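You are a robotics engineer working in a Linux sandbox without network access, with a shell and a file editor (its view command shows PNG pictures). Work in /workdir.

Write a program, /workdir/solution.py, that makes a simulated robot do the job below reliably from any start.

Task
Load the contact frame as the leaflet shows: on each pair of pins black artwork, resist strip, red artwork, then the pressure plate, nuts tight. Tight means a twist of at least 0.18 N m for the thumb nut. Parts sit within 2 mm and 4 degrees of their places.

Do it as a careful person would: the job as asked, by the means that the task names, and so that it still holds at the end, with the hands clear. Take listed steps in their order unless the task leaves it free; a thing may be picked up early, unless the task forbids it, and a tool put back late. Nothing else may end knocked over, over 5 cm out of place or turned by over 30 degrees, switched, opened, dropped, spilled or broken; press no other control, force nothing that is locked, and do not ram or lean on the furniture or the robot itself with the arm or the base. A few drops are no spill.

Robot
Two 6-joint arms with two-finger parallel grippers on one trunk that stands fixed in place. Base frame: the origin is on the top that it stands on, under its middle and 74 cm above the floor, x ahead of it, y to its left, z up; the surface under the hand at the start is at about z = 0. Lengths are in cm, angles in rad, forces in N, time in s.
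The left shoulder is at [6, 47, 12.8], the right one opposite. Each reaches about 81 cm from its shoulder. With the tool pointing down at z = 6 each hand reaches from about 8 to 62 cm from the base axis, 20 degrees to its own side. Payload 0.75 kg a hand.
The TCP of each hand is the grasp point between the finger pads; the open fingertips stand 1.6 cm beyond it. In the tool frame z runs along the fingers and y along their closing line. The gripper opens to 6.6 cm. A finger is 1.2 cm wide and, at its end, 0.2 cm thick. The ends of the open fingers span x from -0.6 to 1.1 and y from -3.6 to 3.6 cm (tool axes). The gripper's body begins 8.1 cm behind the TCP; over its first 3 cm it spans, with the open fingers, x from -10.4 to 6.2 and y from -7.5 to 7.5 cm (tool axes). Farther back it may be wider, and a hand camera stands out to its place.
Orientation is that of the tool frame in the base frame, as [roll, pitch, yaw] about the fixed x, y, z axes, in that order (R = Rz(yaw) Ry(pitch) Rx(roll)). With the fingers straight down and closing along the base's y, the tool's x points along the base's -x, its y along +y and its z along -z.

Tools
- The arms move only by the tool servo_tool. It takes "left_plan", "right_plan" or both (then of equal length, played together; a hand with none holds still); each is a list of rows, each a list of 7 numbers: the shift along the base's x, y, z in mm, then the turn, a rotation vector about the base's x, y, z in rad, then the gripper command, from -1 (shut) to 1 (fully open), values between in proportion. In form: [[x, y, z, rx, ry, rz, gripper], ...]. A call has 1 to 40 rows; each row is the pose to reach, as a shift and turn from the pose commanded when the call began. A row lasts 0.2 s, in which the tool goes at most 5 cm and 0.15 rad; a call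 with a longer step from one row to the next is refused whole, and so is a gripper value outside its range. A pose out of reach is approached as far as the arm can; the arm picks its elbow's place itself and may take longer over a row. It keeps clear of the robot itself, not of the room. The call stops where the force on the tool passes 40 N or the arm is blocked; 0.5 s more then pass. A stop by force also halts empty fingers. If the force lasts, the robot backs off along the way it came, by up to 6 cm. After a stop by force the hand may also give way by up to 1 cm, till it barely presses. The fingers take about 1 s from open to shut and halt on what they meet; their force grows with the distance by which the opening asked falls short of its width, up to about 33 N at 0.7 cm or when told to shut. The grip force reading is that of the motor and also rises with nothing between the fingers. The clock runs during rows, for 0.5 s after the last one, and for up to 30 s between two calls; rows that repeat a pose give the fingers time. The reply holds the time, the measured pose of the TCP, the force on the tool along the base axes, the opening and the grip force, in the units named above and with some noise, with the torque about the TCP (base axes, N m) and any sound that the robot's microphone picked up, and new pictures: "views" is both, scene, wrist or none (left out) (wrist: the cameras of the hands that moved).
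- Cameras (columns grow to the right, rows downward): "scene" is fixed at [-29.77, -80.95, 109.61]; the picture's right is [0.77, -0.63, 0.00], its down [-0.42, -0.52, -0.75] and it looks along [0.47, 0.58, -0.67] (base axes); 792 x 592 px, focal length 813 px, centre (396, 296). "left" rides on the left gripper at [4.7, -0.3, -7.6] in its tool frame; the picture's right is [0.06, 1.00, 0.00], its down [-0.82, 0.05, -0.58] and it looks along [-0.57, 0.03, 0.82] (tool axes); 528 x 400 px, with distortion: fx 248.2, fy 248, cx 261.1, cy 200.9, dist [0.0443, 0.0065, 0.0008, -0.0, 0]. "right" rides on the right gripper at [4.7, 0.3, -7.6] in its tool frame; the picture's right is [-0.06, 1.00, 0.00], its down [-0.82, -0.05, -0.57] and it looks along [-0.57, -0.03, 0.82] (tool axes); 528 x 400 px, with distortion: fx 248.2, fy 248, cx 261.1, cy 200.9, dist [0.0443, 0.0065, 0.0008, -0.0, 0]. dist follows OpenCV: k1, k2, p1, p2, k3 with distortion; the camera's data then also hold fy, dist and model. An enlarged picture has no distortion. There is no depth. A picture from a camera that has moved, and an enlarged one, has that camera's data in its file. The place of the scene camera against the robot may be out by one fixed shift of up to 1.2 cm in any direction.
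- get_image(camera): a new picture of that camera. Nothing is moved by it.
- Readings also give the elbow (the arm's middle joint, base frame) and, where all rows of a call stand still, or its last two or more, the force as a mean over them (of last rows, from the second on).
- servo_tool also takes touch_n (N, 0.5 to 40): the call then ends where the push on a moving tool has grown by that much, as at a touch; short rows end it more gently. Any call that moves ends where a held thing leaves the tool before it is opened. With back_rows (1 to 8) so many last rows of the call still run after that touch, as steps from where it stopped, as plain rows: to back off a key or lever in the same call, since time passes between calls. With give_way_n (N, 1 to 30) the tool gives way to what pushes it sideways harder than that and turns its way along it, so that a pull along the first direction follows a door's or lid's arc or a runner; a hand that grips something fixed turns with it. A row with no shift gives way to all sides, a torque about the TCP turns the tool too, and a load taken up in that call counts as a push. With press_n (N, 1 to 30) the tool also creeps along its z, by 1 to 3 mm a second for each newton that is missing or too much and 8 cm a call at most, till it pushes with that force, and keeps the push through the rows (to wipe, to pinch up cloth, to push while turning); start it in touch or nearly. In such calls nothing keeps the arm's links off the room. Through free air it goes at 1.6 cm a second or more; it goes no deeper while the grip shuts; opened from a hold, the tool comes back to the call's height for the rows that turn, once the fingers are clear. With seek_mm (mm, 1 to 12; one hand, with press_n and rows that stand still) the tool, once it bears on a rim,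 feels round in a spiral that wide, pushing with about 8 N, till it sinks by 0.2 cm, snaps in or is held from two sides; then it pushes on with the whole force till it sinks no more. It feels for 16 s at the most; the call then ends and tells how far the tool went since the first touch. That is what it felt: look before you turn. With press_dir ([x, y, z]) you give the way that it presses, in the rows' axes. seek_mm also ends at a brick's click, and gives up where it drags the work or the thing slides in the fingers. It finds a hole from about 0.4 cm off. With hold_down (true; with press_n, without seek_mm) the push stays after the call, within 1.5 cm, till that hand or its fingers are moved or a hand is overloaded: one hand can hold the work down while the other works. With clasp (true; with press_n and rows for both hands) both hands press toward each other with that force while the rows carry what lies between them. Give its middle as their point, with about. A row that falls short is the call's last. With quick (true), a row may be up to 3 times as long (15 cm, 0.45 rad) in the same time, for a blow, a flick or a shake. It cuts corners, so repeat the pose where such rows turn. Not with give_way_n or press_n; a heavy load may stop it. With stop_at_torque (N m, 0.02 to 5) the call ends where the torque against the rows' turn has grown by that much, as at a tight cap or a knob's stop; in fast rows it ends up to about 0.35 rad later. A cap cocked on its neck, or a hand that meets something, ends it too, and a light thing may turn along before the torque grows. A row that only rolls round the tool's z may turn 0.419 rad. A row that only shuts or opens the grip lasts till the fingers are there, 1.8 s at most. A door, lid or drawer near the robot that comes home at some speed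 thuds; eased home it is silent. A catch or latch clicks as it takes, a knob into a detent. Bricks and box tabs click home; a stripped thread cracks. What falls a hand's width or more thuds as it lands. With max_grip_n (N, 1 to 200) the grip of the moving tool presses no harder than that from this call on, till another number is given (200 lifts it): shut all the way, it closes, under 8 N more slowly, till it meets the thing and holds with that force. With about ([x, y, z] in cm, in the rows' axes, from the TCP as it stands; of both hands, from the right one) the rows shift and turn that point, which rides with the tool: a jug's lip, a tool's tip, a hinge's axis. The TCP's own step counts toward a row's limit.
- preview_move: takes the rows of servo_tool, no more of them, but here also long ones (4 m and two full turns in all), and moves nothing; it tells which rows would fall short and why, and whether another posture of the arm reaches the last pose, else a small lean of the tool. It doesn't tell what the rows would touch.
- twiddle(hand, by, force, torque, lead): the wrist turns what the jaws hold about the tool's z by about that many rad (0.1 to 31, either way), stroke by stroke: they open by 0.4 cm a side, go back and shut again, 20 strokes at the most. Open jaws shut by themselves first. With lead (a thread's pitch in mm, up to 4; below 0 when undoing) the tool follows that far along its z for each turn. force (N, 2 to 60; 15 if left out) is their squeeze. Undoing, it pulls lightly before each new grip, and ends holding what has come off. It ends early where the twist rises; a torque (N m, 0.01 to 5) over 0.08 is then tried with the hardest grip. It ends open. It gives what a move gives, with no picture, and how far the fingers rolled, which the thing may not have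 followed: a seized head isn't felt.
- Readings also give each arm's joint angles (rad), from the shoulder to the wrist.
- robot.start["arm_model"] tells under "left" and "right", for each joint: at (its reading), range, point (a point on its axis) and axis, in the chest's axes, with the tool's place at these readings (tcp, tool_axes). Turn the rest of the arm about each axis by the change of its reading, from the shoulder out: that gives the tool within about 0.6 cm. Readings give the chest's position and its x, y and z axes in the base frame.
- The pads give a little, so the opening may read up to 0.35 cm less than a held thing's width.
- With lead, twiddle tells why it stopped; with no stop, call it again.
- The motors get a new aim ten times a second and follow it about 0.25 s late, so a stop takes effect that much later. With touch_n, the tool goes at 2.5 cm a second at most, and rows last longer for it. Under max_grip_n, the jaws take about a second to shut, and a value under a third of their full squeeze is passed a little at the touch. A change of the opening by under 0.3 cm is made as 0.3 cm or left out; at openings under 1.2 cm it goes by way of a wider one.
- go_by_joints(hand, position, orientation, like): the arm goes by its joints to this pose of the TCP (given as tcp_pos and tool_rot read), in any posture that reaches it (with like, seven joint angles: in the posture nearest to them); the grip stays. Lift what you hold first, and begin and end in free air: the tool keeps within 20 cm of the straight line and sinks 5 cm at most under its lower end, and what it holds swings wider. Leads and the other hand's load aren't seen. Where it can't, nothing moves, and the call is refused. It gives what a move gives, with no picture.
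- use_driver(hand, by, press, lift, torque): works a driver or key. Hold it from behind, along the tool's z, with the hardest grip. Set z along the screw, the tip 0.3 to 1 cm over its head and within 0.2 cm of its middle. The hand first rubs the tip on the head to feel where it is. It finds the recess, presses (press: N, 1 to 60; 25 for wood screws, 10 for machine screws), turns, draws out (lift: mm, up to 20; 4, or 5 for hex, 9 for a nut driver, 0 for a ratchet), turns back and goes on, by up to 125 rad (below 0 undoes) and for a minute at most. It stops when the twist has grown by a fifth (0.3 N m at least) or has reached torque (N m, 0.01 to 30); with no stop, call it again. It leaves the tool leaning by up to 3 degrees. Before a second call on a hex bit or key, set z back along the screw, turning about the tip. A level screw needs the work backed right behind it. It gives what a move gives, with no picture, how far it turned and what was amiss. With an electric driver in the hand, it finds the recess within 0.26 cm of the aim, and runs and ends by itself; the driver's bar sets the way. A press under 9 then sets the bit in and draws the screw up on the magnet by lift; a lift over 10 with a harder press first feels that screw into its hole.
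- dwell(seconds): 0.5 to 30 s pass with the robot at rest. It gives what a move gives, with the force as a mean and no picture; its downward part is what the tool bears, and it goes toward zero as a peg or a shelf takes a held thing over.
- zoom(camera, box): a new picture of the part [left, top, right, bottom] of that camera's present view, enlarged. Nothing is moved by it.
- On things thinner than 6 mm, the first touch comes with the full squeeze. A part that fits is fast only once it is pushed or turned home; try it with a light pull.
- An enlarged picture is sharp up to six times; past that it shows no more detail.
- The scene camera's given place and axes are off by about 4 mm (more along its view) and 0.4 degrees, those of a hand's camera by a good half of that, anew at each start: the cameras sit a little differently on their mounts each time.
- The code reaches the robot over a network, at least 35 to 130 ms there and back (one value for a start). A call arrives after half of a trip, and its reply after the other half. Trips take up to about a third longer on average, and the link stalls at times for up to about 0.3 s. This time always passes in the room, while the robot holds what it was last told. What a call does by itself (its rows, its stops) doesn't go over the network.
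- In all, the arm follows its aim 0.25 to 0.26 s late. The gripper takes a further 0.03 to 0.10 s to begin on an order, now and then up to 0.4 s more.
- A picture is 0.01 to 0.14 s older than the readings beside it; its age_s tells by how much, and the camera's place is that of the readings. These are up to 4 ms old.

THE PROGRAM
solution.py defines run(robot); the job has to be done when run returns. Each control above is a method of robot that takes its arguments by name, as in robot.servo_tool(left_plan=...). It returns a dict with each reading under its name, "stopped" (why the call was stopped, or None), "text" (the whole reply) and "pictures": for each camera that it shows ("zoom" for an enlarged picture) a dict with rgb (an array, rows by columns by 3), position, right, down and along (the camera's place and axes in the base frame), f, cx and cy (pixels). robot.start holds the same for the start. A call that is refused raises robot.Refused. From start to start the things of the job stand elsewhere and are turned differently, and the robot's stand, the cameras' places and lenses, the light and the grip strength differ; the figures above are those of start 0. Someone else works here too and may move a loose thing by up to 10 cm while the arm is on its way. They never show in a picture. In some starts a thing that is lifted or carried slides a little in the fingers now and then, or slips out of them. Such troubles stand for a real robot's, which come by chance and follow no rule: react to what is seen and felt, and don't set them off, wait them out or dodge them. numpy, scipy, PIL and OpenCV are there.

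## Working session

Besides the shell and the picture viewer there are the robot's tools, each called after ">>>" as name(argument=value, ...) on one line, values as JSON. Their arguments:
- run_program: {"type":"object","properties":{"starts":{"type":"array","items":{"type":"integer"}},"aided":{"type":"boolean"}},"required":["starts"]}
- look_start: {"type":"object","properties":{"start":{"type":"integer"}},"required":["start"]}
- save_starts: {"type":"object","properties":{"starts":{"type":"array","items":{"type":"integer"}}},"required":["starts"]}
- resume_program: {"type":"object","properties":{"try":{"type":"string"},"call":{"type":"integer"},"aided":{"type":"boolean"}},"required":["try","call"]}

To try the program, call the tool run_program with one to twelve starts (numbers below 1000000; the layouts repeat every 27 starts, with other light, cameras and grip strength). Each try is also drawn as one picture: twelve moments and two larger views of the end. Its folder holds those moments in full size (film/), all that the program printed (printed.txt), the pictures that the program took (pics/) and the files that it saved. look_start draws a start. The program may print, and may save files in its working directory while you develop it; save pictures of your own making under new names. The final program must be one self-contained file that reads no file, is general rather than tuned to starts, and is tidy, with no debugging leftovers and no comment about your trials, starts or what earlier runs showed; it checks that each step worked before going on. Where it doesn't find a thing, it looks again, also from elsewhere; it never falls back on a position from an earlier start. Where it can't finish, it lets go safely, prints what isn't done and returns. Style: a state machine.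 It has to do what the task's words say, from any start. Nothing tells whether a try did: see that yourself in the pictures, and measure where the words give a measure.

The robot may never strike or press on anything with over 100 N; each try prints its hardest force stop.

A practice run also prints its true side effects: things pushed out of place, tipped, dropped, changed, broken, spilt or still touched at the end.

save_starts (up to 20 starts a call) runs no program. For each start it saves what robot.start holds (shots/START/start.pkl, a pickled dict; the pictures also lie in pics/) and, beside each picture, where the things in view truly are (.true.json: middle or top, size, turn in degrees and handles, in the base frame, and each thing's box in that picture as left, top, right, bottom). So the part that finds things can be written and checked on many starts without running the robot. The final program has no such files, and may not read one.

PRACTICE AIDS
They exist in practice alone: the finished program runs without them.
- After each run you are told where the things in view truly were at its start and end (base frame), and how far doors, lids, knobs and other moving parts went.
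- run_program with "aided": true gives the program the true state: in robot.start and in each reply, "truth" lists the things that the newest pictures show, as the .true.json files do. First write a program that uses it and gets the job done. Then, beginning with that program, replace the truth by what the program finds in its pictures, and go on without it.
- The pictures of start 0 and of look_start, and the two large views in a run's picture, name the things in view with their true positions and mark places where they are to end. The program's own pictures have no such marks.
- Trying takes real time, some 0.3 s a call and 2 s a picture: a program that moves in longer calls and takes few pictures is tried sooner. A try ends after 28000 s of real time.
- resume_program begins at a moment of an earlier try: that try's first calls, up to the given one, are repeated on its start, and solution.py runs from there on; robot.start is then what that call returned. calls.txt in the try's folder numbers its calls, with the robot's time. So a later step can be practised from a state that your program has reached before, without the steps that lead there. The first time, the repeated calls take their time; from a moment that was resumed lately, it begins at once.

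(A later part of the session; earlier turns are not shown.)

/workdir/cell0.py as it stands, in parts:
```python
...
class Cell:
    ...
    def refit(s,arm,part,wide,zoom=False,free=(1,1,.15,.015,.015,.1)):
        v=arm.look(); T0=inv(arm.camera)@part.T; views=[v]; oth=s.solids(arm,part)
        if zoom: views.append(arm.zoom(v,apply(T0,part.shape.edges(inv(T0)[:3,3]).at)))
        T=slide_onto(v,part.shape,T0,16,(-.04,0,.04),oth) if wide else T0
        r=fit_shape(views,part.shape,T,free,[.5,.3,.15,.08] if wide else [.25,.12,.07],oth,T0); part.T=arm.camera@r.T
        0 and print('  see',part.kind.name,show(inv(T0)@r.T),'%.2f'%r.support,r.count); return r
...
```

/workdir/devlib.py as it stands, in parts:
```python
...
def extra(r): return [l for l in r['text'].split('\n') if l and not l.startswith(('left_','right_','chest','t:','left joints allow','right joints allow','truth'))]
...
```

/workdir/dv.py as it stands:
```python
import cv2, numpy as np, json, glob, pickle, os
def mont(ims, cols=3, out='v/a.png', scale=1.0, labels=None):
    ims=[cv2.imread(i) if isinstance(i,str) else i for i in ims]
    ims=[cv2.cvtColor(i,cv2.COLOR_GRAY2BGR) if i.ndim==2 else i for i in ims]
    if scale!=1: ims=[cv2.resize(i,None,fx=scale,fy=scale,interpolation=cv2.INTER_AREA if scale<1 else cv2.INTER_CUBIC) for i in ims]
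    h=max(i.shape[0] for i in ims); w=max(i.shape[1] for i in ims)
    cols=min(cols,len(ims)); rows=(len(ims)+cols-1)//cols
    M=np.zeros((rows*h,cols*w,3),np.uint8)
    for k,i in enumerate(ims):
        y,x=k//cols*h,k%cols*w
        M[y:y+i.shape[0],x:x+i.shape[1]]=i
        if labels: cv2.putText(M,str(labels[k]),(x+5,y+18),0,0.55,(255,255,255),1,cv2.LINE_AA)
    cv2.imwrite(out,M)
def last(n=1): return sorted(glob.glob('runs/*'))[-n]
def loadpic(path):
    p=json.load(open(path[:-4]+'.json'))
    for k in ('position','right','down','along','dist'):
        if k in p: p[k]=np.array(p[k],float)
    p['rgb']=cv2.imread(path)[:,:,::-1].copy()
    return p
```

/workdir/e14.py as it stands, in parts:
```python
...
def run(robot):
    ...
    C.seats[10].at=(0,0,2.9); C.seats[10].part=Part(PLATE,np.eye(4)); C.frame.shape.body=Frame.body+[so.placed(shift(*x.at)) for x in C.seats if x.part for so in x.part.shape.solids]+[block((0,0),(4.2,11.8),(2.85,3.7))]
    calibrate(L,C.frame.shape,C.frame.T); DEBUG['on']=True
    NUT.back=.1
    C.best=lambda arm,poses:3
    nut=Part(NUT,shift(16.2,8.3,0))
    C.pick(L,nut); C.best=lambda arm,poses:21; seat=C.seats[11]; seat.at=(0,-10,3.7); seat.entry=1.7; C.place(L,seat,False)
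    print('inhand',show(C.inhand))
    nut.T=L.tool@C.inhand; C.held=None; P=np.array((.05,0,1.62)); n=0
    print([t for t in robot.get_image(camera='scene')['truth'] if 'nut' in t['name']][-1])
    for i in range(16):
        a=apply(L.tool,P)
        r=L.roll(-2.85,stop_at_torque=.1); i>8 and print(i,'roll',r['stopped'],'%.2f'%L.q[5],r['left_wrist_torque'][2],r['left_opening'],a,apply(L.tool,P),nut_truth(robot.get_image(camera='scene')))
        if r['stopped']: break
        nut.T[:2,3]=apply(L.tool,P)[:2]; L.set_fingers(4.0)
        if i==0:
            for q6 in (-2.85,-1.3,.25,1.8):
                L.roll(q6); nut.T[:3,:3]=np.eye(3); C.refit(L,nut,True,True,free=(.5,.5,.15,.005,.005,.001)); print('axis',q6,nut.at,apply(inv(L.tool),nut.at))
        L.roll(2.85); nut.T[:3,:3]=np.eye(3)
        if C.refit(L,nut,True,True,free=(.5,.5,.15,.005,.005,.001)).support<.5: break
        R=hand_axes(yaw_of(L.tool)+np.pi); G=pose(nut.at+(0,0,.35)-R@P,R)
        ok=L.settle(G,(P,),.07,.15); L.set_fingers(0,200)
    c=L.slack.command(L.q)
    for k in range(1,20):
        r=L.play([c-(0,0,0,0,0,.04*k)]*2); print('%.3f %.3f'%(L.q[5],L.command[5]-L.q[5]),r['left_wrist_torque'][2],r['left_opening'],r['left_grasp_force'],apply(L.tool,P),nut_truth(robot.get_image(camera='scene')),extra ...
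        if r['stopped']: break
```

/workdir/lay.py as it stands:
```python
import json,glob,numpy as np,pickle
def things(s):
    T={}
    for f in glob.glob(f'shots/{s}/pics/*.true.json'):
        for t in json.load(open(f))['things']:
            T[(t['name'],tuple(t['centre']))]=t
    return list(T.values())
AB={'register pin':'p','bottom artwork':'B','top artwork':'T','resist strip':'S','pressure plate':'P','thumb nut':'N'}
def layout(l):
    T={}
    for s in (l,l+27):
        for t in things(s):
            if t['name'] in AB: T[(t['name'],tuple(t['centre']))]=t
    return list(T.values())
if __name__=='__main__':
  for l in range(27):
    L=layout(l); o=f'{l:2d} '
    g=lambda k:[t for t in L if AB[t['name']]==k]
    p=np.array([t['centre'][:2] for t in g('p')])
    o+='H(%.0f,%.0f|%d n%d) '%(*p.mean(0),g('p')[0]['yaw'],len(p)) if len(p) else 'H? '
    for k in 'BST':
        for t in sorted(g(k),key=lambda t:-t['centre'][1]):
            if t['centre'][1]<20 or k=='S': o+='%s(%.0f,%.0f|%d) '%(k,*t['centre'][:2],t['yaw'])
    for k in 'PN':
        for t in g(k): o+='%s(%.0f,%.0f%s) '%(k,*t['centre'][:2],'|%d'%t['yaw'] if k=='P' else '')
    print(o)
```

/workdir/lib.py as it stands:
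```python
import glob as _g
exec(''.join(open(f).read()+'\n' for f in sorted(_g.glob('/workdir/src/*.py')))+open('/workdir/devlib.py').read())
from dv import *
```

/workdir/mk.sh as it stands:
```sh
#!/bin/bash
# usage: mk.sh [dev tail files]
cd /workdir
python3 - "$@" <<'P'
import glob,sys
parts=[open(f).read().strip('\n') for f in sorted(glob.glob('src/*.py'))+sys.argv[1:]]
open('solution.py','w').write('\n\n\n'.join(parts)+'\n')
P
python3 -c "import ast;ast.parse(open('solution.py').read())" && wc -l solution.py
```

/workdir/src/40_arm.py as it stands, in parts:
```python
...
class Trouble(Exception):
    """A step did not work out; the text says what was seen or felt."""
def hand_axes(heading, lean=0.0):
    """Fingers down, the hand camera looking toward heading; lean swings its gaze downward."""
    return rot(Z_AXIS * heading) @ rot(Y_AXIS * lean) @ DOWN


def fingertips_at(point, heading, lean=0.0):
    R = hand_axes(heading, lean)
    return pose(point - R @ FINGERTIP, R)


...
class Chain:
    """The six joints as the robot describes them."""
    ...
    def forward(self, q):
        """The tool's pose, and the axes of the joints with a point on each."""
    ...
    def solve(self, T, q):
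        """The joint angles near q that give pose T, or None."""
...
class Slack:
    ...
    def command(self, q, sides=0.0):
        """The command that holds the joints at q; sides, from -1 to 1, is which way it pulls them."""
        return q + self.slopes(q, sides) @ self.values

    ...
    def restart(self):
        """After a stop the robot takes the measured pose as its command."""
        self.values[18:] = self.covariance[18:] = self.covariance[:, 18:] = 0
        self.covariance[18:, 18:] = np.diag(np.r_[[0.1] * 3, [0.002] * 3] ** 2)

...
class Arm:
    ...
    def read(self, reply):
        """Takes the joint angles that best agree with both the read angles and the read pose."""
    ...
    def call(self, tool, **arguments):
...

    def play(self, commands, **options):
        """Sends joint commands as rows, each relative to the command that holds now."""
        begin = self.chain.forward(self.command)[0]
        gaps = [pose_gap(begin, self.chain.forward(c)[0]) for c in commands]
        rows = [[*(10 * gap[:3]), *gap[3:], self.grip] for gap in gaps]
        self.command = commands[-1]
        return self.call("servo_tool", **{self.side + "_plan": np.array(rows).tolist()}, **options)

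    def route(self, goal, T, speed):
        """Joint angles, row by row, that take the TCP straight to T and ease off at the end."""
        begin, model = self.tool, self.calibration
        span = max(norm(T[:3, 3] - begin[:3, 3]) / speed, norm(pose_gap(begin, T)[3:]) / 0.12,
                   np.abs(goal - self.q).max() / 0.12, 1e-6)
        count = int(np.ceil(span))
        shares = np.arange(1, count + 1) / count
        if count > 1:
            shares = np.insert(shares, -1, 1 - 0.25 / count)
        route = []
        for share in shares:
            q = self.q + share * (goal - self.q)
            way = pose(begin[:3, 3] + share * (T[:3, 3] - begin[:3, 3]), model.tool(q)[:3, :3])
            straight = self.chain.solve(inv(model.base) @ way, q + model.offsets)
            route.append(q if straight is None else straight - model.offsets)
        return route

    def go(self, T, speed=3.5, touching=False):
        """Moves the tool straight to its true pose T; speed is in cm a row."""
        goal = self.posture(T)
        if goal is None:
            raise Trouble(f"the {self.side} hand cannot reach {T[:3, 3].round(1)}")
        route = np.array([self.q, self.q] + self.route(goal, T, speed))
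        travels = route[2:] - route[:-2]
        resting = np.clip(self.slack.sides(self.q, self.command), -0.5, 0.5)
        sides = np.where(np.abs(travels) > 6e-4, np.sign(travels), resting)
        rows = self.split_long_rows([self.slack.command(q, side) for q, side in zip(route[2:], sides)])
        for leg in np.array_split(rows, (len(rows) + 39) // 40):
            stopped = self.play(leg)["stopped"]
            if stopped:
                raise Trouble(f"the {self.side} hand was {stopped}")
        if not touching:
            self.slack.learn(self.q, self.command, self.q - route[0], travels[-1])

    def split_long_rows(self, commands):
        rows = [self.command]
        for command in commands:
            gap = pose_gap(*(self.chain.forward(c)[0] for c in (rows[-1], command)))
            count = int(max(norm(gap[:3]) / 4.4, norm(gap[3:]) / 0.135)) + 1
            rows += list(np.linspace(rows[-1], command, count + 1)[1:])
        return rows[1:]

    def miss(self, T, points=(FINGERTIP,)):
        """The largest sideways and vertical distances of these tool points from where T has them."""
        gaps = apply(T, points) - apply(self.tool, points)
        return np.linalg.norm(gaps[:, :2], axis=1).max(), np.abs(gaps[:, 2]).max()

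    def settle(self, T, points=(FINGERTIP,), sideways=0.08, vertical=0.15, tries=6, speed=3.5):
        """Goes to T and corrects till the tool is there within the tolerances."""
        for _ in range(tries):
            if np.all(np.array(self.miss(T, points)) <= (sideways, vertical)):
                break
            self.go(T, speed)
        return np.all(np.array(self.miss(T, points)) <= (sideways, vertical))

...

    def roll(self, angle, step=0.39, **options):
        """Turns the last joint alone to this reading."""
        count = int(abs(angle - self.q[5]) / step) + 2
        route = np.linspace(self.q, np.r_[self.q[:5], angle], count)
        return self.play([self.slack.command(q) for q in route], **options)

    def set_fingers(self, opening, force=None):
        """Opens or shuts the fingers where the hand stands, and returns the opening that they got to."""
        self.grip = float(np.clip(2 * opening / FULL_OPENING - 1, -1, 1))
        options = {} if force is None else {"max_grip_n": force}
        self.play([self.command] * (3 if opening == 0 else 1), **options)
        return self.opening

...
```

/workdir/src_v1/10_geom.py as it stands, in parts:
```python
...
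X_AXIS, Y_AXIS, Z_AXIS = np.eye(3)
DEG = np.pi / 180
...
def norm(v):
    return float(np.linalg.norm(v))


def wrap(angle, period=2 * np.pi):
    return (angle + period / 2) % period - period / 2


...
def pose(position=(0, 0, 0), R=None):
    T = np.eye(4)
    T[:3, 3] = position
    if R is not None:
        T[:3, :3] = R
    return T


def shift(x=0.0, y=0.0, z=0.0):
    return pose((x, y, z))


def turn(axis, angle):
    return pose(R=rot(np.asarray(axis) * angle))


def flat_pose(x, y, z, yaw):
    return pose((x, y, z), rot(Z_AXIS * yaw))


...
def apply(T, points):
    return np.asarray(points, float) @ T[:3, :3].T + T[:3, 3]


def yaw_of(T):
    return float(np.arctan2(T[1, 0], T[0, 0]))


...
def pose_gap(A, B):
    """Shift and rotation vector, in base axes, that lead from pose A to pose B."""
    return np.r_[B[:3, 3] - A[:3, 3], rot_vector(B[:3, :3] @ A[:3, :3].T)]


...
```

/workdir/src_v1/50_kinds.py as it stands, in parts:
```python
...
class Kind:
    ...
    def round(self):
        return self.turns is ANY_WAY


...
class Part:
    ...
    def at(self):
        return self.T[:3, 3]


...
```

>>> resume_program(try="020_start18", call=389, aided=true)

```text
start 18: the program ran to its end; ended at 598 s after 201 calls; force stops 0; side effects: frame nut is still touched; picture: runs/035_start18/film.png
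truly, at the start (base frame, cm): register pin middle [15.9, 38.4, 2.1], turned 98.0 degrees; register pin middle [16.5, 34.4, 2.1], turned 98.0 degrees; register pin middle [17.0, 30.5, 2.1], turned 98.0 degrees; register pin middle [17.6, 26.5, 2.1], turned 98.0 degrees; bottom artwork middle [32.5, 45.4, 1.6], turned -11.0 degrees; resist strip middle [48.2, 42.4, 1.5], turned -11.0 degrees; top artwork middle [40.3, 43.9, 1.6], turned -11.0 degrees; bottom artwork middle [34.4, -3.1, 1.6], turned -3.0 degrees; resist strip middle [26.5, -2.6, 1.5], turned -3.0 degrees; top artwork middle [42.4, -3.5, 1.6], turned -3.0 degrees; pressure plate middle [45.9, 19.4, 1.7], turned -86.0 degrees; thumb nut middle [10.2, 11.0, 0.8], turned -78.0 degrees; thumb nut middle [16.2, 8.3, 0.8], turned -15.0 degrees; leaflet middle [59.9, -51.0, 13.3], turned -90.0 degrees; spacer sleeve middle [42.5, -33.0, 1.6], turned 90.0 degrees; spacer sleeve middle [36.5, -33.0, 1.6], turned 90.0 degrees
truly, at the end (base frame, cm): register pin middle [24.8, 14.5, 3.0], turned 77.0 degrees; register pin middle [25.2, 24.5, 2.9], turned 112.0 degrees; resist strip middle [30.8, 24.2, 2.8], turned -92.0 degrees; top artwork middle [40.3, 43.9, 1.6], turned -11.0 degrees; resist strip middle [30.4, 14.2, 2.9], turned -92.0 degrees; top artwork middle [42.4, -3.5, 1.6], turned -3.0 degrees; pressure plate middle [30.5, 19.3, 4.7], turned -92.0 degrees; thumb nut middle [10.2, 11.0, 0.8], turned -78.0 degrees; thumb nut middle [30.1, 9.2, 4.7], turned -46.0 degrees; contact frame base middle [30.6, 19.2, 2.8], turned -92.0 degrees; artwork rest middle [34.4, -3.1, 0.7], turned -93.0 degrees; leaflet middle [59.9, -51.0, 13.3], turned -90.0 degrees; spacer sleeve middle [42.5, -33.0, 1.6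], turned 90.0 degrees; spacer sleeve middle [36.5, -33.0, 1.6], turned 90.0 degrees; bellows cup middle [42.5, -27.5, 2.0], turned -90.0 degrees; bellows cup middle [36.5, -27.5, 2.0], turned -90.0 degrees
offsets [ 0.51 -0.71  0.15 -0.73 -1.51 -0.43]
pick thumb nut True 2.51
  held [0.06 0.09 0.09] [ 1.39 -2.41 -0.  ] 0.87 144 [0.02 0.02 0.02]
  held [-0.02 -0.02  0.03] [0.06 0.26 0.  ] 0.92 144 [0.02 0.02 0.02]
 try [[0.3, -0.9, 1.7]] [-6.3] [[0.1, 0.4, -6.3]]
inhand [0.07 0.02 1.9 ] [-68.32 163.76  -0.29]
{'name': 'thumb nut', 'centre': [31.0, 9.0, 5.7], 'size': [2.6, 2.6, 1.6], 'yaw': -60.0, 'tilt': 3, 'foot_top_z': [4.8, 6.6]}
axis -2.85 [30.86  8.99  4.59] [ 0.22 -0.06  2.2 ]
axis -1.3 [30.88  8.98  4.57] [0.14 0.29 2.3 ]
axis 0.25 [30.9   9.03  4.61] [-0.27  0.24  2.28]
axis 1.8 [30.89  9.01  4.63] [-0.29 -0.23  2.36]
9 roll None -2.84 0.04 2.43 [30.13  9.23  4.3 ] [30.01  9.22  4.21] [([30.1, 9.2, 4.6], 32.0, 0)]
10 roll stopped in row 4 (left hand): the torque grew by the amount asked; the commanded pose is now the measured one 2.25 0.0 2.41 [30.04  9.16  4.25] [30.05  9.19  4.26] [([30.1, 9.2, 4.5], -3.0, 0)]
2.232 -0.019 0.09 2.41 32.5 [30.04  9.19  4.25] [([30.1, 9.2, 4.5], -4.0, 0)] []
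2.194 -0.020 0.03 2.41 32.8 [30.03  9.2   4.25] [([30.1, 9.2, 4.5], -7.0, 0)] []
2.149 -0.015 -0.02 2.41 32.7 [30.02  9.19  4.25] [([30.1, 9.2, 4.5], -9.0, 0)] []
2.112 -0.018 0.09 2.41 33.1 [30.03  9.18  4.25] [([30.1, 9.2, 4.5], -11.0, 0)] []
2.068 -0.015 0.09 2.41 33.1 [30.03  9.2   4.25] [([30.1, 9.2, 4.5], -14.0, 0)] []
2.028 -0.015 0.05 2.41 33.3 [30.03  9.2   4.27] [([30.1, 9.2, 4.6], -16.0, 0)] []
1.981 -0.008 0.04 2.41 33.1 [30.02  9.17  4.28] [([30.1, 9.2, 4.6], -18.0, 0)] []
1.943 -0.010 0.08 2.41 32.8 [30.01  9.19  4.29] [([30.1, 9.2, 4.6], -21.0, 0)] []
1.906 -0.013 0.07 2.41 32.8 [30.02  9.19  4.29] [([30.1, 9.2, 4.6], -23.0, 0)] []
1.861 -0.007 0.01 2.41 33.3 [29.99  9.2   4.33] [([30.1, 9.2, 4.6], -26.0, 0)] []
1.820 -0.007 0.02 2.41 33.1 [30.02  9.19  4.35] [([30.2, 9.2, 4.6], -28.0, 0)] []
1.784 -0.011 0.08 2.41 32.8 [30.01  9.19  4.34] [([30.2, 9.2, 4.6], -30.0, 0)] []
1.744 -0.011 0.04 2.41 33.0 [30.01  9.19  4.35] [([30.2, 9.2, 4.6], -32.0, 0)] []
1.705 -0.012 0.05 2.41 33.1 [30.    9.2   4.38] [([30.1, 9.2, 4.7], -34.0, 0)] []
1.655 -0.002 0.02 2.41 33.5 [30.    9.21  4.37] [([30.1, 9.2, 4.7], -37.0, 0)] []
1.620 -0.006 0.05 2.41 32.9 [29.99  9.2   4.37] [([30.1, 9.2, 4.6], -39.0, 0)] []
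1.581 -0.007 0.02 2.41 32.9 [29.99  9.21  4.37] [([30.1, 9.2, 4.7], -41.0, 0)] []
1.541 -0.007 0.03 2.41 33.3 [29.99  9.19  4.39] [([30.1, 9.2, 4.7], -44.0, 0)] []
1.497 -0.004 0.06 2.41 33.1 [29.99  9.21  4.4 ] [([30.1, 9.2, 4.7], -46.0, 0)] []
```

```bash
cd /workdir && cat $(ls -d runs/* | tail -1)/printed.txt | cut -c1-260 | sed -n 8,22p
```

```text
axis -2.85 [30.86  8.99  4.59] [ 0.22 -0.06  2.2 ]
axis -1.3 [30.88  8.98  4.57] [0.14 0.29 2.3 ]
axis 0.25 [30.9   9.03  4.61] [-0.27  0.24  2.28]
axis 1.8 [30.89  9.01  4.63] [-0.29 -0.23  2.36]
9 roll None -2.84 0.04 2.43 [30.13  9.23  4.3 ] [30.01  9.22  4.21] [([30.1, 9.2, 4.6], 32.0, 0)]
10 roll stopped in row 4 (left hand): the torque grew by the amount asked; the commanded pose is now the measured one 2.25 0.0 2.41 [30.04  9.16  4.25] [30.05  9.19  4.26] [([30.1, 9.2, 4.5], -3.0, 0)]
2.232 -0.019 0.09 2.41 32.5 [30.04  9.19  4.25] [([30.1, 9.2, 4.5], -4.0, 0)] []
2.194 -0.020 0.03 2.41 32.8 [30.03  9.2   4.25] [([30.1, 9.2, 4.5], -7.0, 0)] []
2.149 -0.015 -0.02 2.41 32.7 [30.02  9.19  4.25] [([30.1, 9.2, 4.5], -9.0, 0)] []
2.112 -0.018 0.09 2.41 33.1 [30.03  9.18  4.25] [([30.1, 9.2, 4.5], -11.0, 0)] []
2.068 -0.015 0.09 2.41 33.1 [30.03  9.2   4.25] [([30.1, 9.2, 4.5], -14.0, 0)] []
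2.028 -0.015 0.05 2.41 33.3 [30.03  9.2   4.27] [([30.1, 9.2, 4.6], -16.0, 0)] []
1.981 -0.008 0.04 2.41 33.1 [30.02  9.17  4.28] [([30.1, 9.2, 4.6], -18.0, 0)] []
1.943 -0.010 0.08 2.41 32.8 [30.01  9.19  4.29] [([30.1, 9.2, 4.6], -21.0, 0)] []
1.906 -0.013 0.07 2.41 32.8 [30.02  9.19  4.29] [([30.1, 9.2, 4.6], -23.0, 0)] []
```

```bash
cd /workdir && tail -42 runs/035_start18/calls.txt | head -6; cat > e15.py <<'E'
def nut_truth(r):
    return [(x['centre'],x['yaw'],x['tilt']) for x in r['truth'] if x['name'] in('thumb nut','pressure plate') and x['centre'][2]>3]
def run(robot):
    now=robot.start; robot.start=pickle.load(open('/workdir/shots/18/start.pkl','rb'))
    L=Arm(robot,'left'); L.read(now); L.command=L.q; L.slack.restart(); P=np.array((.05,0,1.62))
    c=L.slack.command(L.q,np.array([0,.5,0,0,0,0]))
    a=0; step=.25; fine=0
    while c[5]-a>-2.9 and fine<18:
        a+=step
        r=L.play([c-(0,0,0,0,0,a)]*2); r2=L.call('dwell',seconds=1)
        t=r2['left_wrist_torque'][2]
        if t>.12: step=.06
        fine+=step<.1
        print('%.3f %.3f'%(L.q[5],L.command[5]-L.q[5]),r['left_wrist_torque'][2],t,r['left_opening'],apply(L.tool,P),nut_truth(robot.get_image(camera='scene')),extra(r))
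        if r['stopped']: break
E
./mk.sh devlib.py e15.py
```

```text
549 575.0 s zoom
550 576.5 s servo_tool
551 577.9 s servo_tool
552 578.0 s get_image
553 579.0 s servo_tool
554 579.0 s get_image
1002 solution.py
```

>>> resume_program(try="035_start18", call=551, aided=true)

```text
start 18: the program crashed; ended at 581 s after 1 calls; force stops 0; side effects: frame nut is still touched; picture: runs/036_start18/film.png
truly, at the start (base frame, cm): register pin middle [15.9, 38.4, 2.1], turned 98.0 degrees; register pin middle [16.5, 34.4, 2.1], turned 98.0 degrees; register pin middle [17.0, 30.5, 2.1], turned 98.0 degrees; register pin middle [17.6, 26.5, 2.1], turned 98.0 degrees; bottom artwork middle [32.5, 45.4, 1.6], turned -11.0 degrees; resist strip middle [48.2, 42.4, 1.5], turned -11.0 degrees; top artwork middle [40.3, 43.9, 1.6], turned -11.0 degrees; bottom artwork middle [34.4, -3.1, 1.6], turned -3.0 degrees; resist strip middle [26.5, -2.6, 1.5], turned -3.0 degrees; top artwork middle [42.4, -3.5, 1.6], turned -3.0 degrees; pressure plate middle [45.9, 19.4, 1.7], turned -86.0 degrees; thumb nut middle [10.2, 11.0, 0.8], turned -78.0 degrees; thumb nut middle [16.2, 8.3, 0.8], turned -15.0 degrees; leaflet middle [59.9, -51.0, 13.3], turned -90.0 degrees; spacer sleeve middle [42.5, -33.0, 1.6], turned 90.0 degrees; spacer sleeve middle [36.5, -33.0, 1.6], turned 90.0 degrees
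truly, at the end (base frame, cm): register pin middle [24.7, 14.5, 2.9], turned 77.0 degrees; register pin middle [35.9, 14.0, 2.9], turned 99.0 degrees; register pin middle [25.2, 24.5, 2.9], turned 112.0 degrees; bottom artwork middle [30.7, 24.2, 2.6], turned -92.0 degrees; resist strip middle [30.8, 24.2, 2.8], turned -92.0 degrees; bottom artwork middle [30.3, 14.3, 2.6], turned -92.0 degrees; resist strip middle [30.4, 14.2, 2.8], turned -92.0 degrees; top artwork middle [42.4, -3.5, 1.6], turned -3.0 degrees; pressure plate middle [30.5, 19.3, 4.7], turned -92.0 degrees; thumb nut middle [10.2, 11.0, 0.8], turned -78.0 degrees; thumb nut middle [30.1, 9.2, 4.5], turned 50.0 degrees; contact frame base middle [30.5, 19.2, 2.7], turned -92.0 degrees; artwork rest middle [34.4, -3.1, 0.7], turned -93.0 degrees; leaflet middle [59.9, -51.0, 13.3], turned -90.0 degrees; spacer sleeve middle [42.5, -33.0, 1.6], turned 90.0 degrees; spacer sleeve middle [36.5, -33.0, 1.6], turned 90.0 degrees
Traceback (most recent call last):
  File "solution.py", line 997, in run
    r=L.play([c-(0,0,0,0,0,a)]*2); r2=L.call('dwell',seconds=1)
  File "solution.py", line 736, in play
    return self.call("servo_tool", **{self.side + "_plan": np.array(rows).tolist()}, **options)
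           ~~~~~~~~~^^^^^^^^^^^^^^^^^^^^^^^^^^^^^^^^^^^^^^^^^^^^^^^^^^^^^^^^^^^^^^^^^^^^^^^^^^^
  File "solution.py", line 722, in call
    reply = self.read(getattr(self.robot, tool)(**arguments))
                      ~~~~~~~~~~~~~~~~~~~~~~~~~^^^^^^^^^^^^^
Refused: row 1 steps farther than a row can; nothing moved
```

```bash
cd /workdir && cat $(ls -d runs/* | tail -1)/printed.txt | cut -c1-200 | head -20
```

```text
Traceback (most recent call last):
  File "solution.py", line 997, in run
    r=L.play([c-(0,0,0,0,0,a)]*2); r2=L.call('dwell',seconds=1)
  File "solution.py", line 736, in play
    return self.call("servo_tool", **{self.side + "_plan": np.array(rows).tolist()}, **options)
           ~~~~~~~~~^^^^^^^^^^^^^^^^^^^^^^^^^^^^^^^^^^^^^^^^^^^^^^^^^^^^^^^^^^^^^^^^^^^^^^^^^^^
  File "solution.py", line 722, in call
    reply = self.read(getattr(self.robot, tool)(**arguments))
                      ~~~~~~~~~~~~~~~~~~~~~~~~~^^^^^^^^^^^^^
Refused: row 1 steps farther than a row can; nothing moved
```

```bash
cd /workdir && sed -i 's/L.slack.restart(); P/L.slack.restart(); L.grip=-1; P/; s/r=L.play(\[c-(0,0,0,0,0,a)\]\*2)/r=L.play(L.split_long_rows([c-(0,0,0,0,0,a)]))/' e15.py && ./mk.sh devlib.py e15.py
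```

```text
1002 solution.py
```

>>> resume_program(try="035_start18", call=551, aided=true)

```text
start 18: the program ran to its end; ended at 583 s after 3 calls; force stops 0; side effects: frame nut is still touched; picture: runs/037_start18/film.png
truly, at the start (base frame, cm): register pin middle [15.9, 38.4, 2.1], turned 98.0 degrees; register pin middle [16.5, 34.4, 2.1], turned 98.0 degrees; register pin middle [17.0, 30.5, 2.1], turned 98.0 degrees; register pin middle [17.6, 26.5, 2.1], turned 98.0 degrees; bottom artwork middle [32.5, 45.4, 1.6], turned -11.0 degrees; resist strip middle [48.2, 42.4, 1.5], turned -11.0 degrees; top artwork middle [40.3, 43.9, 1.6], turned -11.0 degrees; bottom artwork middle [34.4, -3.1, 1.6], turned -3.0 degrees; resist strip middle [26.5, -2.6, 1.5], turned -3.0 degrees; top artwork middle [42.4, -3.5, 1.6], turned -3.0 degrees; pressure plate middle [45.9, 19.4, 1.7], turned -86.0 degrees; thumb nut middle [10.2, 11.0, 0.8], turned -78.0 degrees; thumb nut middle [16.2, 8.3, 0.8], turned -15.0 degrees; leaflet middle [59.9, -51.0, 13.3], turned -90.0 degrees; spacer sleeve middle [42.5, -33.0, 1.6], turned 90.0 degrees; spacer sleeve middle [36.5, -33.0, 1.6], turned 90.0 degrees
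truly, at the end (base frame, cm): register pin middle [24.8, 14.5, 2.9], turned 77.0 degrees; register pin middle [35.9, 14.0, 2.9], turned 99.0 degrees; register pin middle [25.2, 24.5, 2.9], turned 112.0 degrees; resist strip middle [30.8, 24.2, 2.8], turned -92.0 degrees; resist strip middle [30.4, 14.2, 2.8], turned -92.0 degrees; top artwork middle [42.4, -3.5, 1.6], turned -3.0 degrees; pressure plate middle [30.5, 19.3, 4.7], turned -92.0 degrees; thumb nut middle [10.2, 11.0, 0.8], turned -78.0 degrees; thumb nut middle [30.1, 9.2, 4.5], turned 37.0 degrees; contact frame base middle [30.5, 19.2, 2.7], turned -92.0 degrees; artwork rest middle [34.4, -3.1, 0.7], turned -93.0 degrees; leaflet middle [59.9, -51.0, 13.3], turned -90.0 degrees; spacer sleeve middle [42.5, -33.0, 1.6], turned 90.0 degrees; spacer sleeve middle [36.5, -33.0, 1.6], turned 90.0 degrees; bellows cup middle [42.5, -27.5, 2.0], turned -90.0 degrees; bellows cup middle [36.5, -27.5, 2.0], turned -90.0 degrees
-3.056 -0.027 0.08 0.05 2.48 [30.25  9.67  4.07] [([30.5, 19.3, 4.7], -92.0, 1), ([30.1, 9.2, 4.5], 37.0, 0)] []
```

```bash
cd /workdir && cat $(ls -d runs/* | tail -1)/printed.txt | cut -c1-200 | head -14
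```

```text
-3.056 -0.027 0.08 0.05 2.48 [30.25  9.67  4.07] [([30.5, 19.3, 4.7], -92.0, 1), ([30.1, 9.2, 4.5], 37.0, 0)] []
```

```bash
cd /workdir && python3 - <<'E'
s=open('src/40_arm.py').read()
i=s.index('    def roll(self'); j=s.index('    def set_fingers')
s=s[:i]+'''    def roll(self, angle, sides=0.0, **options):
        """Turns the last joint alone to this reading."""
        route = np.linspace(self.q, np.r_[self.q[:5], angle], int(abs(angle - self.q[5]) / 0.5) + 2)
        return self.play([self.slack.command(q, sides) for q in route[1:]], **options)

'''+s[j:]
i=s.index('    def play(self'); j=s.index('    def route(self')
s=s[:i]+'''    def play(self, commands, **options):
        """Sends joint commands, as rows of a permitted length, till they end or the robot stops."""
        rows = [self.command]
        for command in commands:
            gap = pose_gap(*(self.chain.forward(c)[0] for c in (rows[-1], command)))
            count = int(max(norm(gap[:3]) / 4.4, norm(gap[3:]) / 0.138)) + 1
            rows += list(np.linspace(rows[-1], command, count + 1)[1:])
        for leg in np.array_split(rows[1:], (len(rows) + 38) // 40):
            begin, self.command = self.chain.forward(self.command)[0], leg[-1]
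            gaps = [pose_gap(begin, self.chain.forward(c)[0]) for c in leg]
            plan = np.array([[*(10 * gap[:3]), *gap[3:], self.grip] for gap in gaps]).tolist()
            reply = self.call("servo_tool", **{self.side + "_plan": plan}, **options)
            if reply["stopped"]:
                break
        return reply

'''+s[j:]
i=s.index('        rows = self.split_long_rows([self.slack'); j=s.index('        if not touching:')
s=s[:i]+'''        stopped = self.play([self.slack.command(q, side) for q, side in zip(route[2:], sides)])["stopped"]
        if stopped:
            raise Trouble(f"the {self.side} hand was {stopped}")
'''+s[j:]
i=s.index('    def split_long_rows'); j=s.index('    def miss(')
s=s[:i]+s[j:]
open('src/40_arm.py','w').write(s)
s=open('e14.py').read()
i=s.index("    print([t for t")
s=s[:i]+'''    for i in range(16):
        if i<10: L.roll(-2.85)
        else:
            c=L.slack.command(L.q,np.array([0,.5,0,0,0,0])); a=0; step=.27; fine=0
            while c[5]-a>-2.7 and fine<16:
                a+=step
                r=L.play([c-(0,0,0,0,0,a)]); r2=L.call('dwell',seconds=1); t=r2['left_wrist_torque'][2]
                if t>.13: step=.06
                fine+=step<.1
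                if fine: print('%.3f %.3f'%(L.q[5],L.command[5]-L.q[5]),r['left_wrist_torque'][2],t,r['left_opening'],apply(L.tool,P),[(x['centre'],x['yaw']) for x in robot.get_image(camera='scene')['truth'] if x['name'] in('thumb nut','pressure plate') and x['centre'][2]>3],extra(r))
                else: print(t,end=' ')
                if r['stopped']: break
            if fine: break
        nut.T[:2,3]=apply(L.tool,P)[:2]; L.set_fingers(4.0)
        L.roll(2.85); nut.T[:3,:3]=np.eye(3)
        if C.refit(L,nut,True,True,free=(.5,.5,.15,.005,.005,.001)).support<.5: break
        R=hand_axes(yaw_of(L.tool)+np.pi); G=pose(nut.at+(0,0,.35)-R@P,R)
        ok=L.settle(G,(P,),.07,.15); L.set_fingers(0,200)
'''
open('e14.py','w').write(s)
E
./mk.sh devlib.py cell0.py e14.py
```

```text
1083 solution.py
```

>>> resume_program(try="020_start18", call=389, aided=true)

```text
start 18: the program ran to its end; ended at 828 s after 266 calls; force stops 0; side effects: frame nut is still touched; picture: runs/038_start18/film.png
truly, at the start (base frame, cm): register pin middle [15.9, 38.4, 2.1], turned 98.0 degrees; register pin middle [16.5, 34.4, 2.1], turned 98.0 degrees; register pin middle [17.0, 30.5, 2.1], turned 98.0 degrees; register pin middle [17.6, 26.5, 2.1], turned 98.0 degrees; bottom artwork middle [32.5, 45.4, 1.6], turned -11.0 degrees; resist strip middle [48.2, 42.4, 1.5], turned -11.0 degrees; top artwork middle [40.3, 43.9, 1.6], turned -11.0 degrees; bottom artwork middle [34.4, -3.1, 1.6], turned -3.0 degrees; resist strip middle [26.5, -2.6, 1.5], turned -3.0 degrees; top artwork middle [42.4, -3.5, 1.6], turned -3.0 degrees; pressure plate middle [45.9, 19.4, 1.7], turned -86.0 degrees; thumb nut middle [10.2, 11.0, 0.8], turned -78.0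 degrees; thumb nut middle [16.2, 8.3, 0.8], turned -15.0 degrees; leaflet middle [59.9, -51.0, 13.3], turned -90.0 degrees; spacer sleeve middle [42.5, -33.0, 1.6], turned 90.0 degrees; spacer sleeve middle [36.5, -33.0, 1.6], turned 90.0 degrees
truly, at the end (base frame, cm): register pin middle [24.0, 15.1, 2.9], turned 74.0 degrees; register pin middle [35.2, 14.1, 2.9], turned 96.0 degrees; register pin middle [24.9, 25.1, 2.9], turned 109.0 degrees; bottom artwork middle [30.5, 24.5, 2.6], turned -95.0 degrees; resist strip middle [30.5, 24.5, 2.8], turned -95.0 degrees; bottom artwork middle [29.6, 14.6, 2.6], turned -95.0 degrees; resist strip middle [29.6, 14.5, 2.9], turned -95.0 degrees; top artwork middle [42.4, -3.5, 1.6], turned -3.0 degrees; pressure plate middle [30.0, 19.5, 4.8], turned -95.0 degrees; thumb nut middle [10.2, 11.0, 0.8], turned -78.0 degrees; thumb nut middle [29.1, 9.6, 4.4], turned 88.0 degrees; contact frame base middle [30.0, 19.6, 2.7], turned -95.0 degrees; artwork rest middle [34.4, -3.1, 0.7], turned -93.0 degrees; leaflet middle [59.9, -51.0, 13.3], turned -90.0 degrees; spacer sleeve middle [42.5, -33.0, 1.6], turned 90.0 degrees; spacer sleeve middle [36.5, -33.0, 1.6], turned 90.0 degrees
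offsets [ 0.57 -0.71  0.18 -0.71 -1.54 -0.35]
pick thumb nut True 2.51
  held [0.05 0.09 0.12] [ 1.67 -2.8  -0.  ] 0.85 144 [0.02 0.02 0.02]
  held [-0.03 -0.02  0.04] [0.16 0.52 0.  ] 0.92 144 [0.02 0.02 0.02]
 try [[0.1, -0.2, 1.5]] [-6.9] [[0.5, 0.9, -6.9]]
inhand [0.11 0.03 1.84] [-67.77 163.59  -0.85]
0.04 0.12 0.07 0.02 0.07 -0.01 0.01 0.03 -0.02 -0.02 0.03 0.06 0.01 0.05 -0.01 0.08 0.1 0.11 0.09 0.07 0.06 0.07 0.08 0.11 0.09 0.1 0.01 0.06 0.04 -0.03 0.03 0.02 0.06 0.06 0.1 0.06 0.06 0.03 0.11 0.08 -2.546 -0.018 0.45 0.42 2.45 [29.31  9.5   4.15] [([30.1, 19.5, 4.8], -95.0), ([29.3, 9.5, 4.4], 89.0)] []
-2.606 -0.019 0.4 0.41 2.46 [29.33  9.48  4.15] [([30.1, 19.5, 4.8], -95.0), ([29.2, 9.6, 4.4], 89.0)] []
-2.667 -0.017 0.37 0.33 2.47 [29.35  9.45  4.16] [([30.1, 19.5, 4.8], -95.0), ([29.2, 9.6, 4.4], 89.0)] []
-2.738 -0.006 0.18 0.1 2.43 [29.29  9.42  4.17] [([30.0, 19.5, 4.8], -95.0), ([29.1, 9.6, 4.4], 88.0)] []
```

```bash
cd /workdir && python3 - <<'E'
from lay import *
import collections
C=collections.defaultdict(set)
for s in range(40):
    for t in things(s):
        if t['name'] not in AB: C[t['name']].add((tuple(t['centre']),tuple(t['size']),t['yaw'],t['tilt']))
for k,v in C.items(): print(k,len(v),sorted(v)[:4])
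E
python3 - <<'E'
import sys; sys.path.insert(0,'/workdir')
import os; os.chdir('/workdir')
from dv import *
mont([f'shots/{s}/pics/000_scene.png' for s in (5,7,9,14,22,24)],3,scale=.8,labels=(5,7,9,14,22,24))
E
```

```text
leaflet 1 [((59.9, -51.0, 13.3), (42.0, 19.3, 26.5), -90.0, 0)]
spacer sleeve 2 [((36.5, -33.0, 1.6), (1.8, 1.7, 2.0), 90.0, 0), ((42.5, -33.0, 1.6), (1.8, 1.7, 2.0), 90.0, 0)]
artwork rest 13 [((32.9, -4.3, 0.7), (8.3, 23.0, 1.4), -104.0, 0), ((35.4, -4.0, 0.7), (8.3, 23.0, 1.4), -103.0, 0), ((36.3, -3.6, 0.7), (8.3, 23.0, 1.4), -87.0, 0), ((36.7, -4.7, 0.7), (8.3, 23.0, 1.4), -98.0, 0)]
contact frame base 1 [((31.0, 19.0, 2.7), (24.0, 16.0, 5.4), -90.0, 0)]
thick washer 2 [((24.5, -22.0, 1.8), (2.5, 2.4, 0.4), 90.0, 0), ((30.5, -22.0, 1.8), (2.5, 2.4, 0.4), 90.0, 0)]
star nut 2 [((36.5, -22.0, 1.5), (3.2, 3.2, 1.8), -90.0, 0), ((42.5, -22.0, 1.5), (3.2, 3.2, 1.8), -90.0, 0)]
bellows cup 1 [((30.5, -27.5, 2.0), (2.9, 2.9, 2.7), -90.0, 0)]
register pin holder 1 [((22.9, 43.1, 0.7), (15.6, 2.8, 1.4), -103.0, 0)]
```

View /workdir/v/a.png

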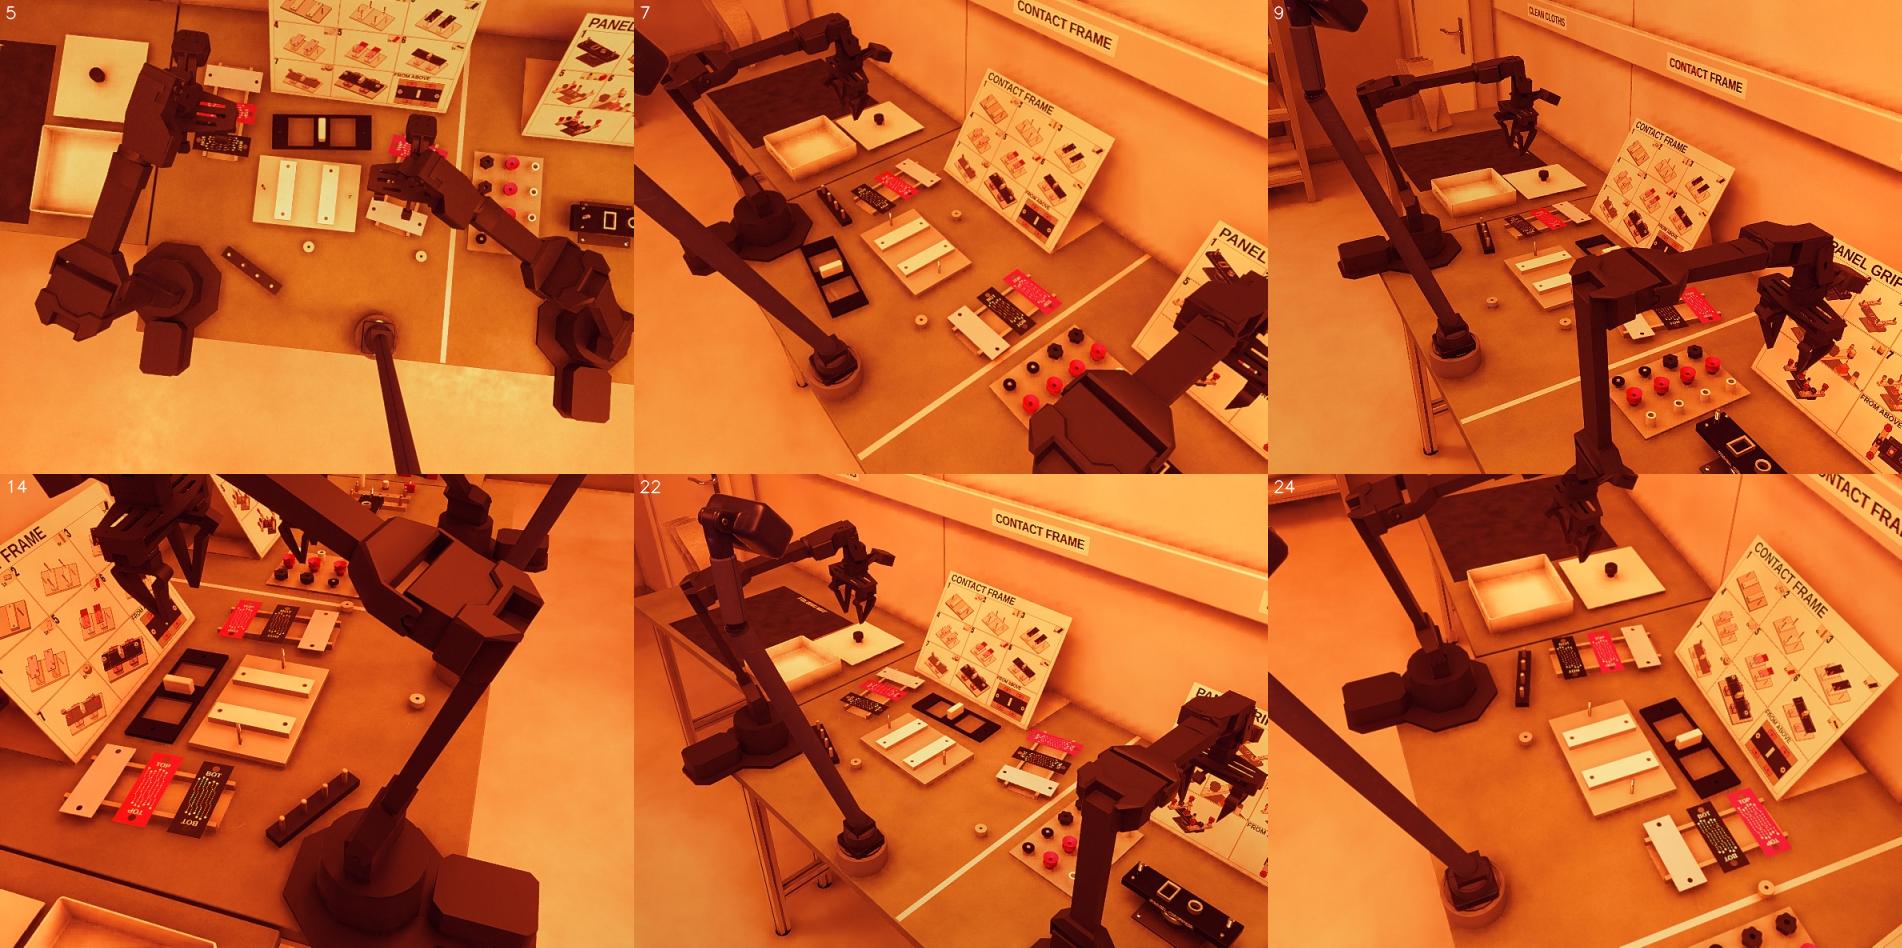

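```bash
cd /workdir && cat > reach.py <<'E'
from lib import *
from lay import layout,AB
st=pickle.load(open('shots/0/start.pkl','rb')); ch={s:Chain(st,s) for s in('left','right')}
def elbow(c,T):
    here, there = (P[:2, 3] - c.shoulder[:2] for P in (c.tool, T))
    swing = wrap(np.arctan2(there[1], there[0]) - np.arctan2(here[1], here[0]))
    q = np.array([c.at[0] + swing * c.axes[0, 2], 0.2, 1.5, 0.0, 1.4, 0.0]); q[5]=pose_gap(c.forward(q)[0], T)[5]
    q=c.solve(T,q); return q
for l in range(27):
    o='%2d'%l
    for k in 'BST':
        t=min([t for t in layout(l) if AB[t['name']]==k],key=lambda t:t['centre'][1])
        P=flat_pose(*t['centre'][:2],1.4,(t['yaw']+90)*DEG); o+='  %s(%2.0f,%3.0f)'%(k,*t['centre'][:2])
        for side in ('left','right') if k=='T' else ('left',):
            a=0 if side=='left' else np.pi; o+=' '+side[0]
            for lean,back in ((20,2),(30,2),(30,-2)):
                q=elbow(ch[side],shift(z=3)@fingertips_at(apply(P@turn(Z_AXIS,a),(-back,0,-.3)),yaw_of(P)+a,lean*DEG))
                o+=' %3s'%('-' if q is None else '%.1f'%q[2])
    print(o)
q=elbow(ch['left'],fingertips_at(np.r_[40,-5,1.],np.pi/2,.5));print(q)
for side in ch:
  for z in (0.35,8):
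    print(side,z,[(r,None if q is None else round(q[2],2)) for r in (54,56,58,60,61,62,63) for q in [elbow(ch[side],fingertips_at(np.r_[6+r,47 if side=='left' else -47,z],0))]])
E
python3 reach.py
```

```text
 0  B(38, -6) l 0.4 0.8 1.0  S(31, -3) l 1.2 1.3 1.4  T(46, -9) l   -   -   - r 1.3 1.5 1.7
 1  B(38, -5) l 0.8 1.0 1.2  S(30, -4) l 1.2 1.4 1.6  T(46, -6) l   -   - 0.7 r 1.1 1.3 1.5
 2  B(40, -6) l   - 0.7 0.9  S(32, -4) l 1.1 1.3 1.4  T(47, -9) l   -   -   - r 1.2 1.4 1.6
 3  B(40, -6) l 0.6 1.0 1.2  S(32, -7) l 1.0 1.3 1.5  T(48, -5) l   -   - 0.8 r 0.9 1.1 1.2
 4  B(41, -5) l 0.6 1.0 1.2  S(33, -5) l 1.1 1.3 1.5  T(49, -4) l   -   - 0.8 r 0.8 1.0 1.2
 5  B(35, -4) l 1.0 1.2 1.3  S(28, -2) l 1.4 1.5 1.7  T(43, -6) l   - 0.5 0.8 r 1.3 1.5 1.6
 6  B(43, -5) l   - 0.8 1.0  S(35, -3) l 1.1 1.3 1.4  T(51, -6) l   -   -   - r 0.8 1.1 1.3
 7  B(36, -8) l 0.7 1.0 1.3  S(28, -9) l 1.0 1.2 1.5  T(44, -8) l   - 0.5 0.9 r 1.3 1.4 1.5
 8  B(40, -4) l 0.7 1.0 1.2  S(32, -4) l 1.1 1.3 1.5  T(48, -4) l   -   - 0.8 r 0.8 1.1 1.2
 9  B(46, -8) l   -   - 0.5  S(38, -6) l 0.7 1.0 1.2  T(53, -9) l   -   -   - r 0.8 1.0 1.2
10  B(38, -4) l 0.8 1.0 1.2  S(30, -3) l 1.3 1.4 1.6  T(46, -6) l   -   - 0.6 r 1.1 1.3 1.5
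11  B(35, -3) l 1.1 1.3 1.4  S(27, -2) l 1.4 1.6 1.7  T(43, -4) l 0.2 0.8 1.0 r 1.2 1.4 1.6
12  B(40, -2) l 0.9 1.2 1.4  S(32, -3) l 1.2 1.4 1.6  T(48, -2) l   - 0.7 1.0 r 0.6 0.9 1.1
13  B(37, -2) l 1.1 1.3 1.5  S(29, -3) l 1.3 1.5 1.7  T(45, -2) l 0.7 1.0 1.2 r 0.9 1.1 1.2
14  B(36, -4) l 1.0 1.3 1.5  S(28, -4) l 1.3 1.5 1.7  T(44, -3) l 0.5 0.9 1.2 r 1.0 1.2 1.4
15  B(33, -4) l 1.1 1.2 1.4  S(25, -2) l 1.4 1.6 1.7  T(41, -6) l   - 0.7 0.9 r 1.4 1.6 1.7
16  B(41, -7) l   - 0.8 1.1  S(33, -7) l 0.9 1.2 1.4  T(49, -7) l   -   -   - r 1.0 1.1 1.3
17  B(37, -5) l 0.9 1.1 1.3  S(29, -4) l 1.3 1.5 1.6  T(45, -6) l   - 0.5 0.8 r 1.2 1.4 1.5
18  B(34, -3) l 1.1 1.3 1.5  S(26, -3) l 1.4 1.6 1.7  T(42, -4) l 0.6 0.9 1.2 r 1.2 1.4 1.5
19  B(42, -3) l 0.8 1.1 1.3  S(34, -3) l 1.2 1.4 1.6  T(50, -2) l   - 0.6 0.9 r 0.4 0.8 1.0
20  B(40, -4) l 0.9 1.1 1.3  S(32, -4) l 1.2 1.4 1.6  T(48, -3) l   - 0.7 1.0 r 0.7 1.0 1.1
21  B(40, -6) l 0.6 0.9 1.2  S(32, -6) l 1.1 1.3 1.5  T(48, -6) l   -   - 0.6 r 1.0 1.2 1.3
22  B(48, -6) l   - 0.4 0.9  S(40, -8) l   - 0.9 1.2  T(56, -4) l   -   -   - r   -   -   -
23  B(35, -4) l 1.1 1.3 1.4  S(27, -3) l 1.4 1.5 1.7  T(43, -4) l 0.4 0.8 1.1 r 1.2 1.4 1.5
24  B(40, -4) l 0.7 1.0 1.2  S(32, -4) l 1.1 1.3 1.5  T(48, -4) l   -   - 0.8 r 0.8 1.1 1.2
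25  B(39,-10) l   - 0.7 1.0  S(31,-10) l 0.8 1.1 1.3  T(47, -9) l   -   - 0.3 r 1.2 1.3 1.4
26  B(38, -7) l 0.7 1.0 1.3  S(30, -9) l 0.9 1.2 1.4  T(46, -5) l   - 0.7 1.0 r 1.0 1.1 1.2
[0.88 0.78 1.14 0.41 0.87 2.24]
left 0.35 [(54, np.float64(1.06)), (56, np.float64(0.88)), (58, np.float64(0.65)), (60, None), (61, None), (62, None), (63, None)]
left 8 [(54, np.float64(0.9)), (56, np.float64(0.69)), (58, None), (60, None), (61, None), (62, None), (63, None)]
right 0.35 [(54, np.float64(1.06)), (56, np.float64(0.88)), (58, np.float64(0.65)), (60, None), (61, None), (62, None), (63, None)]
right 8 [(54, np.float64(0.9)), (56, np.float64(0.69)), (58, None), (60, None), (61, None), (62, None), (63, None)]
```

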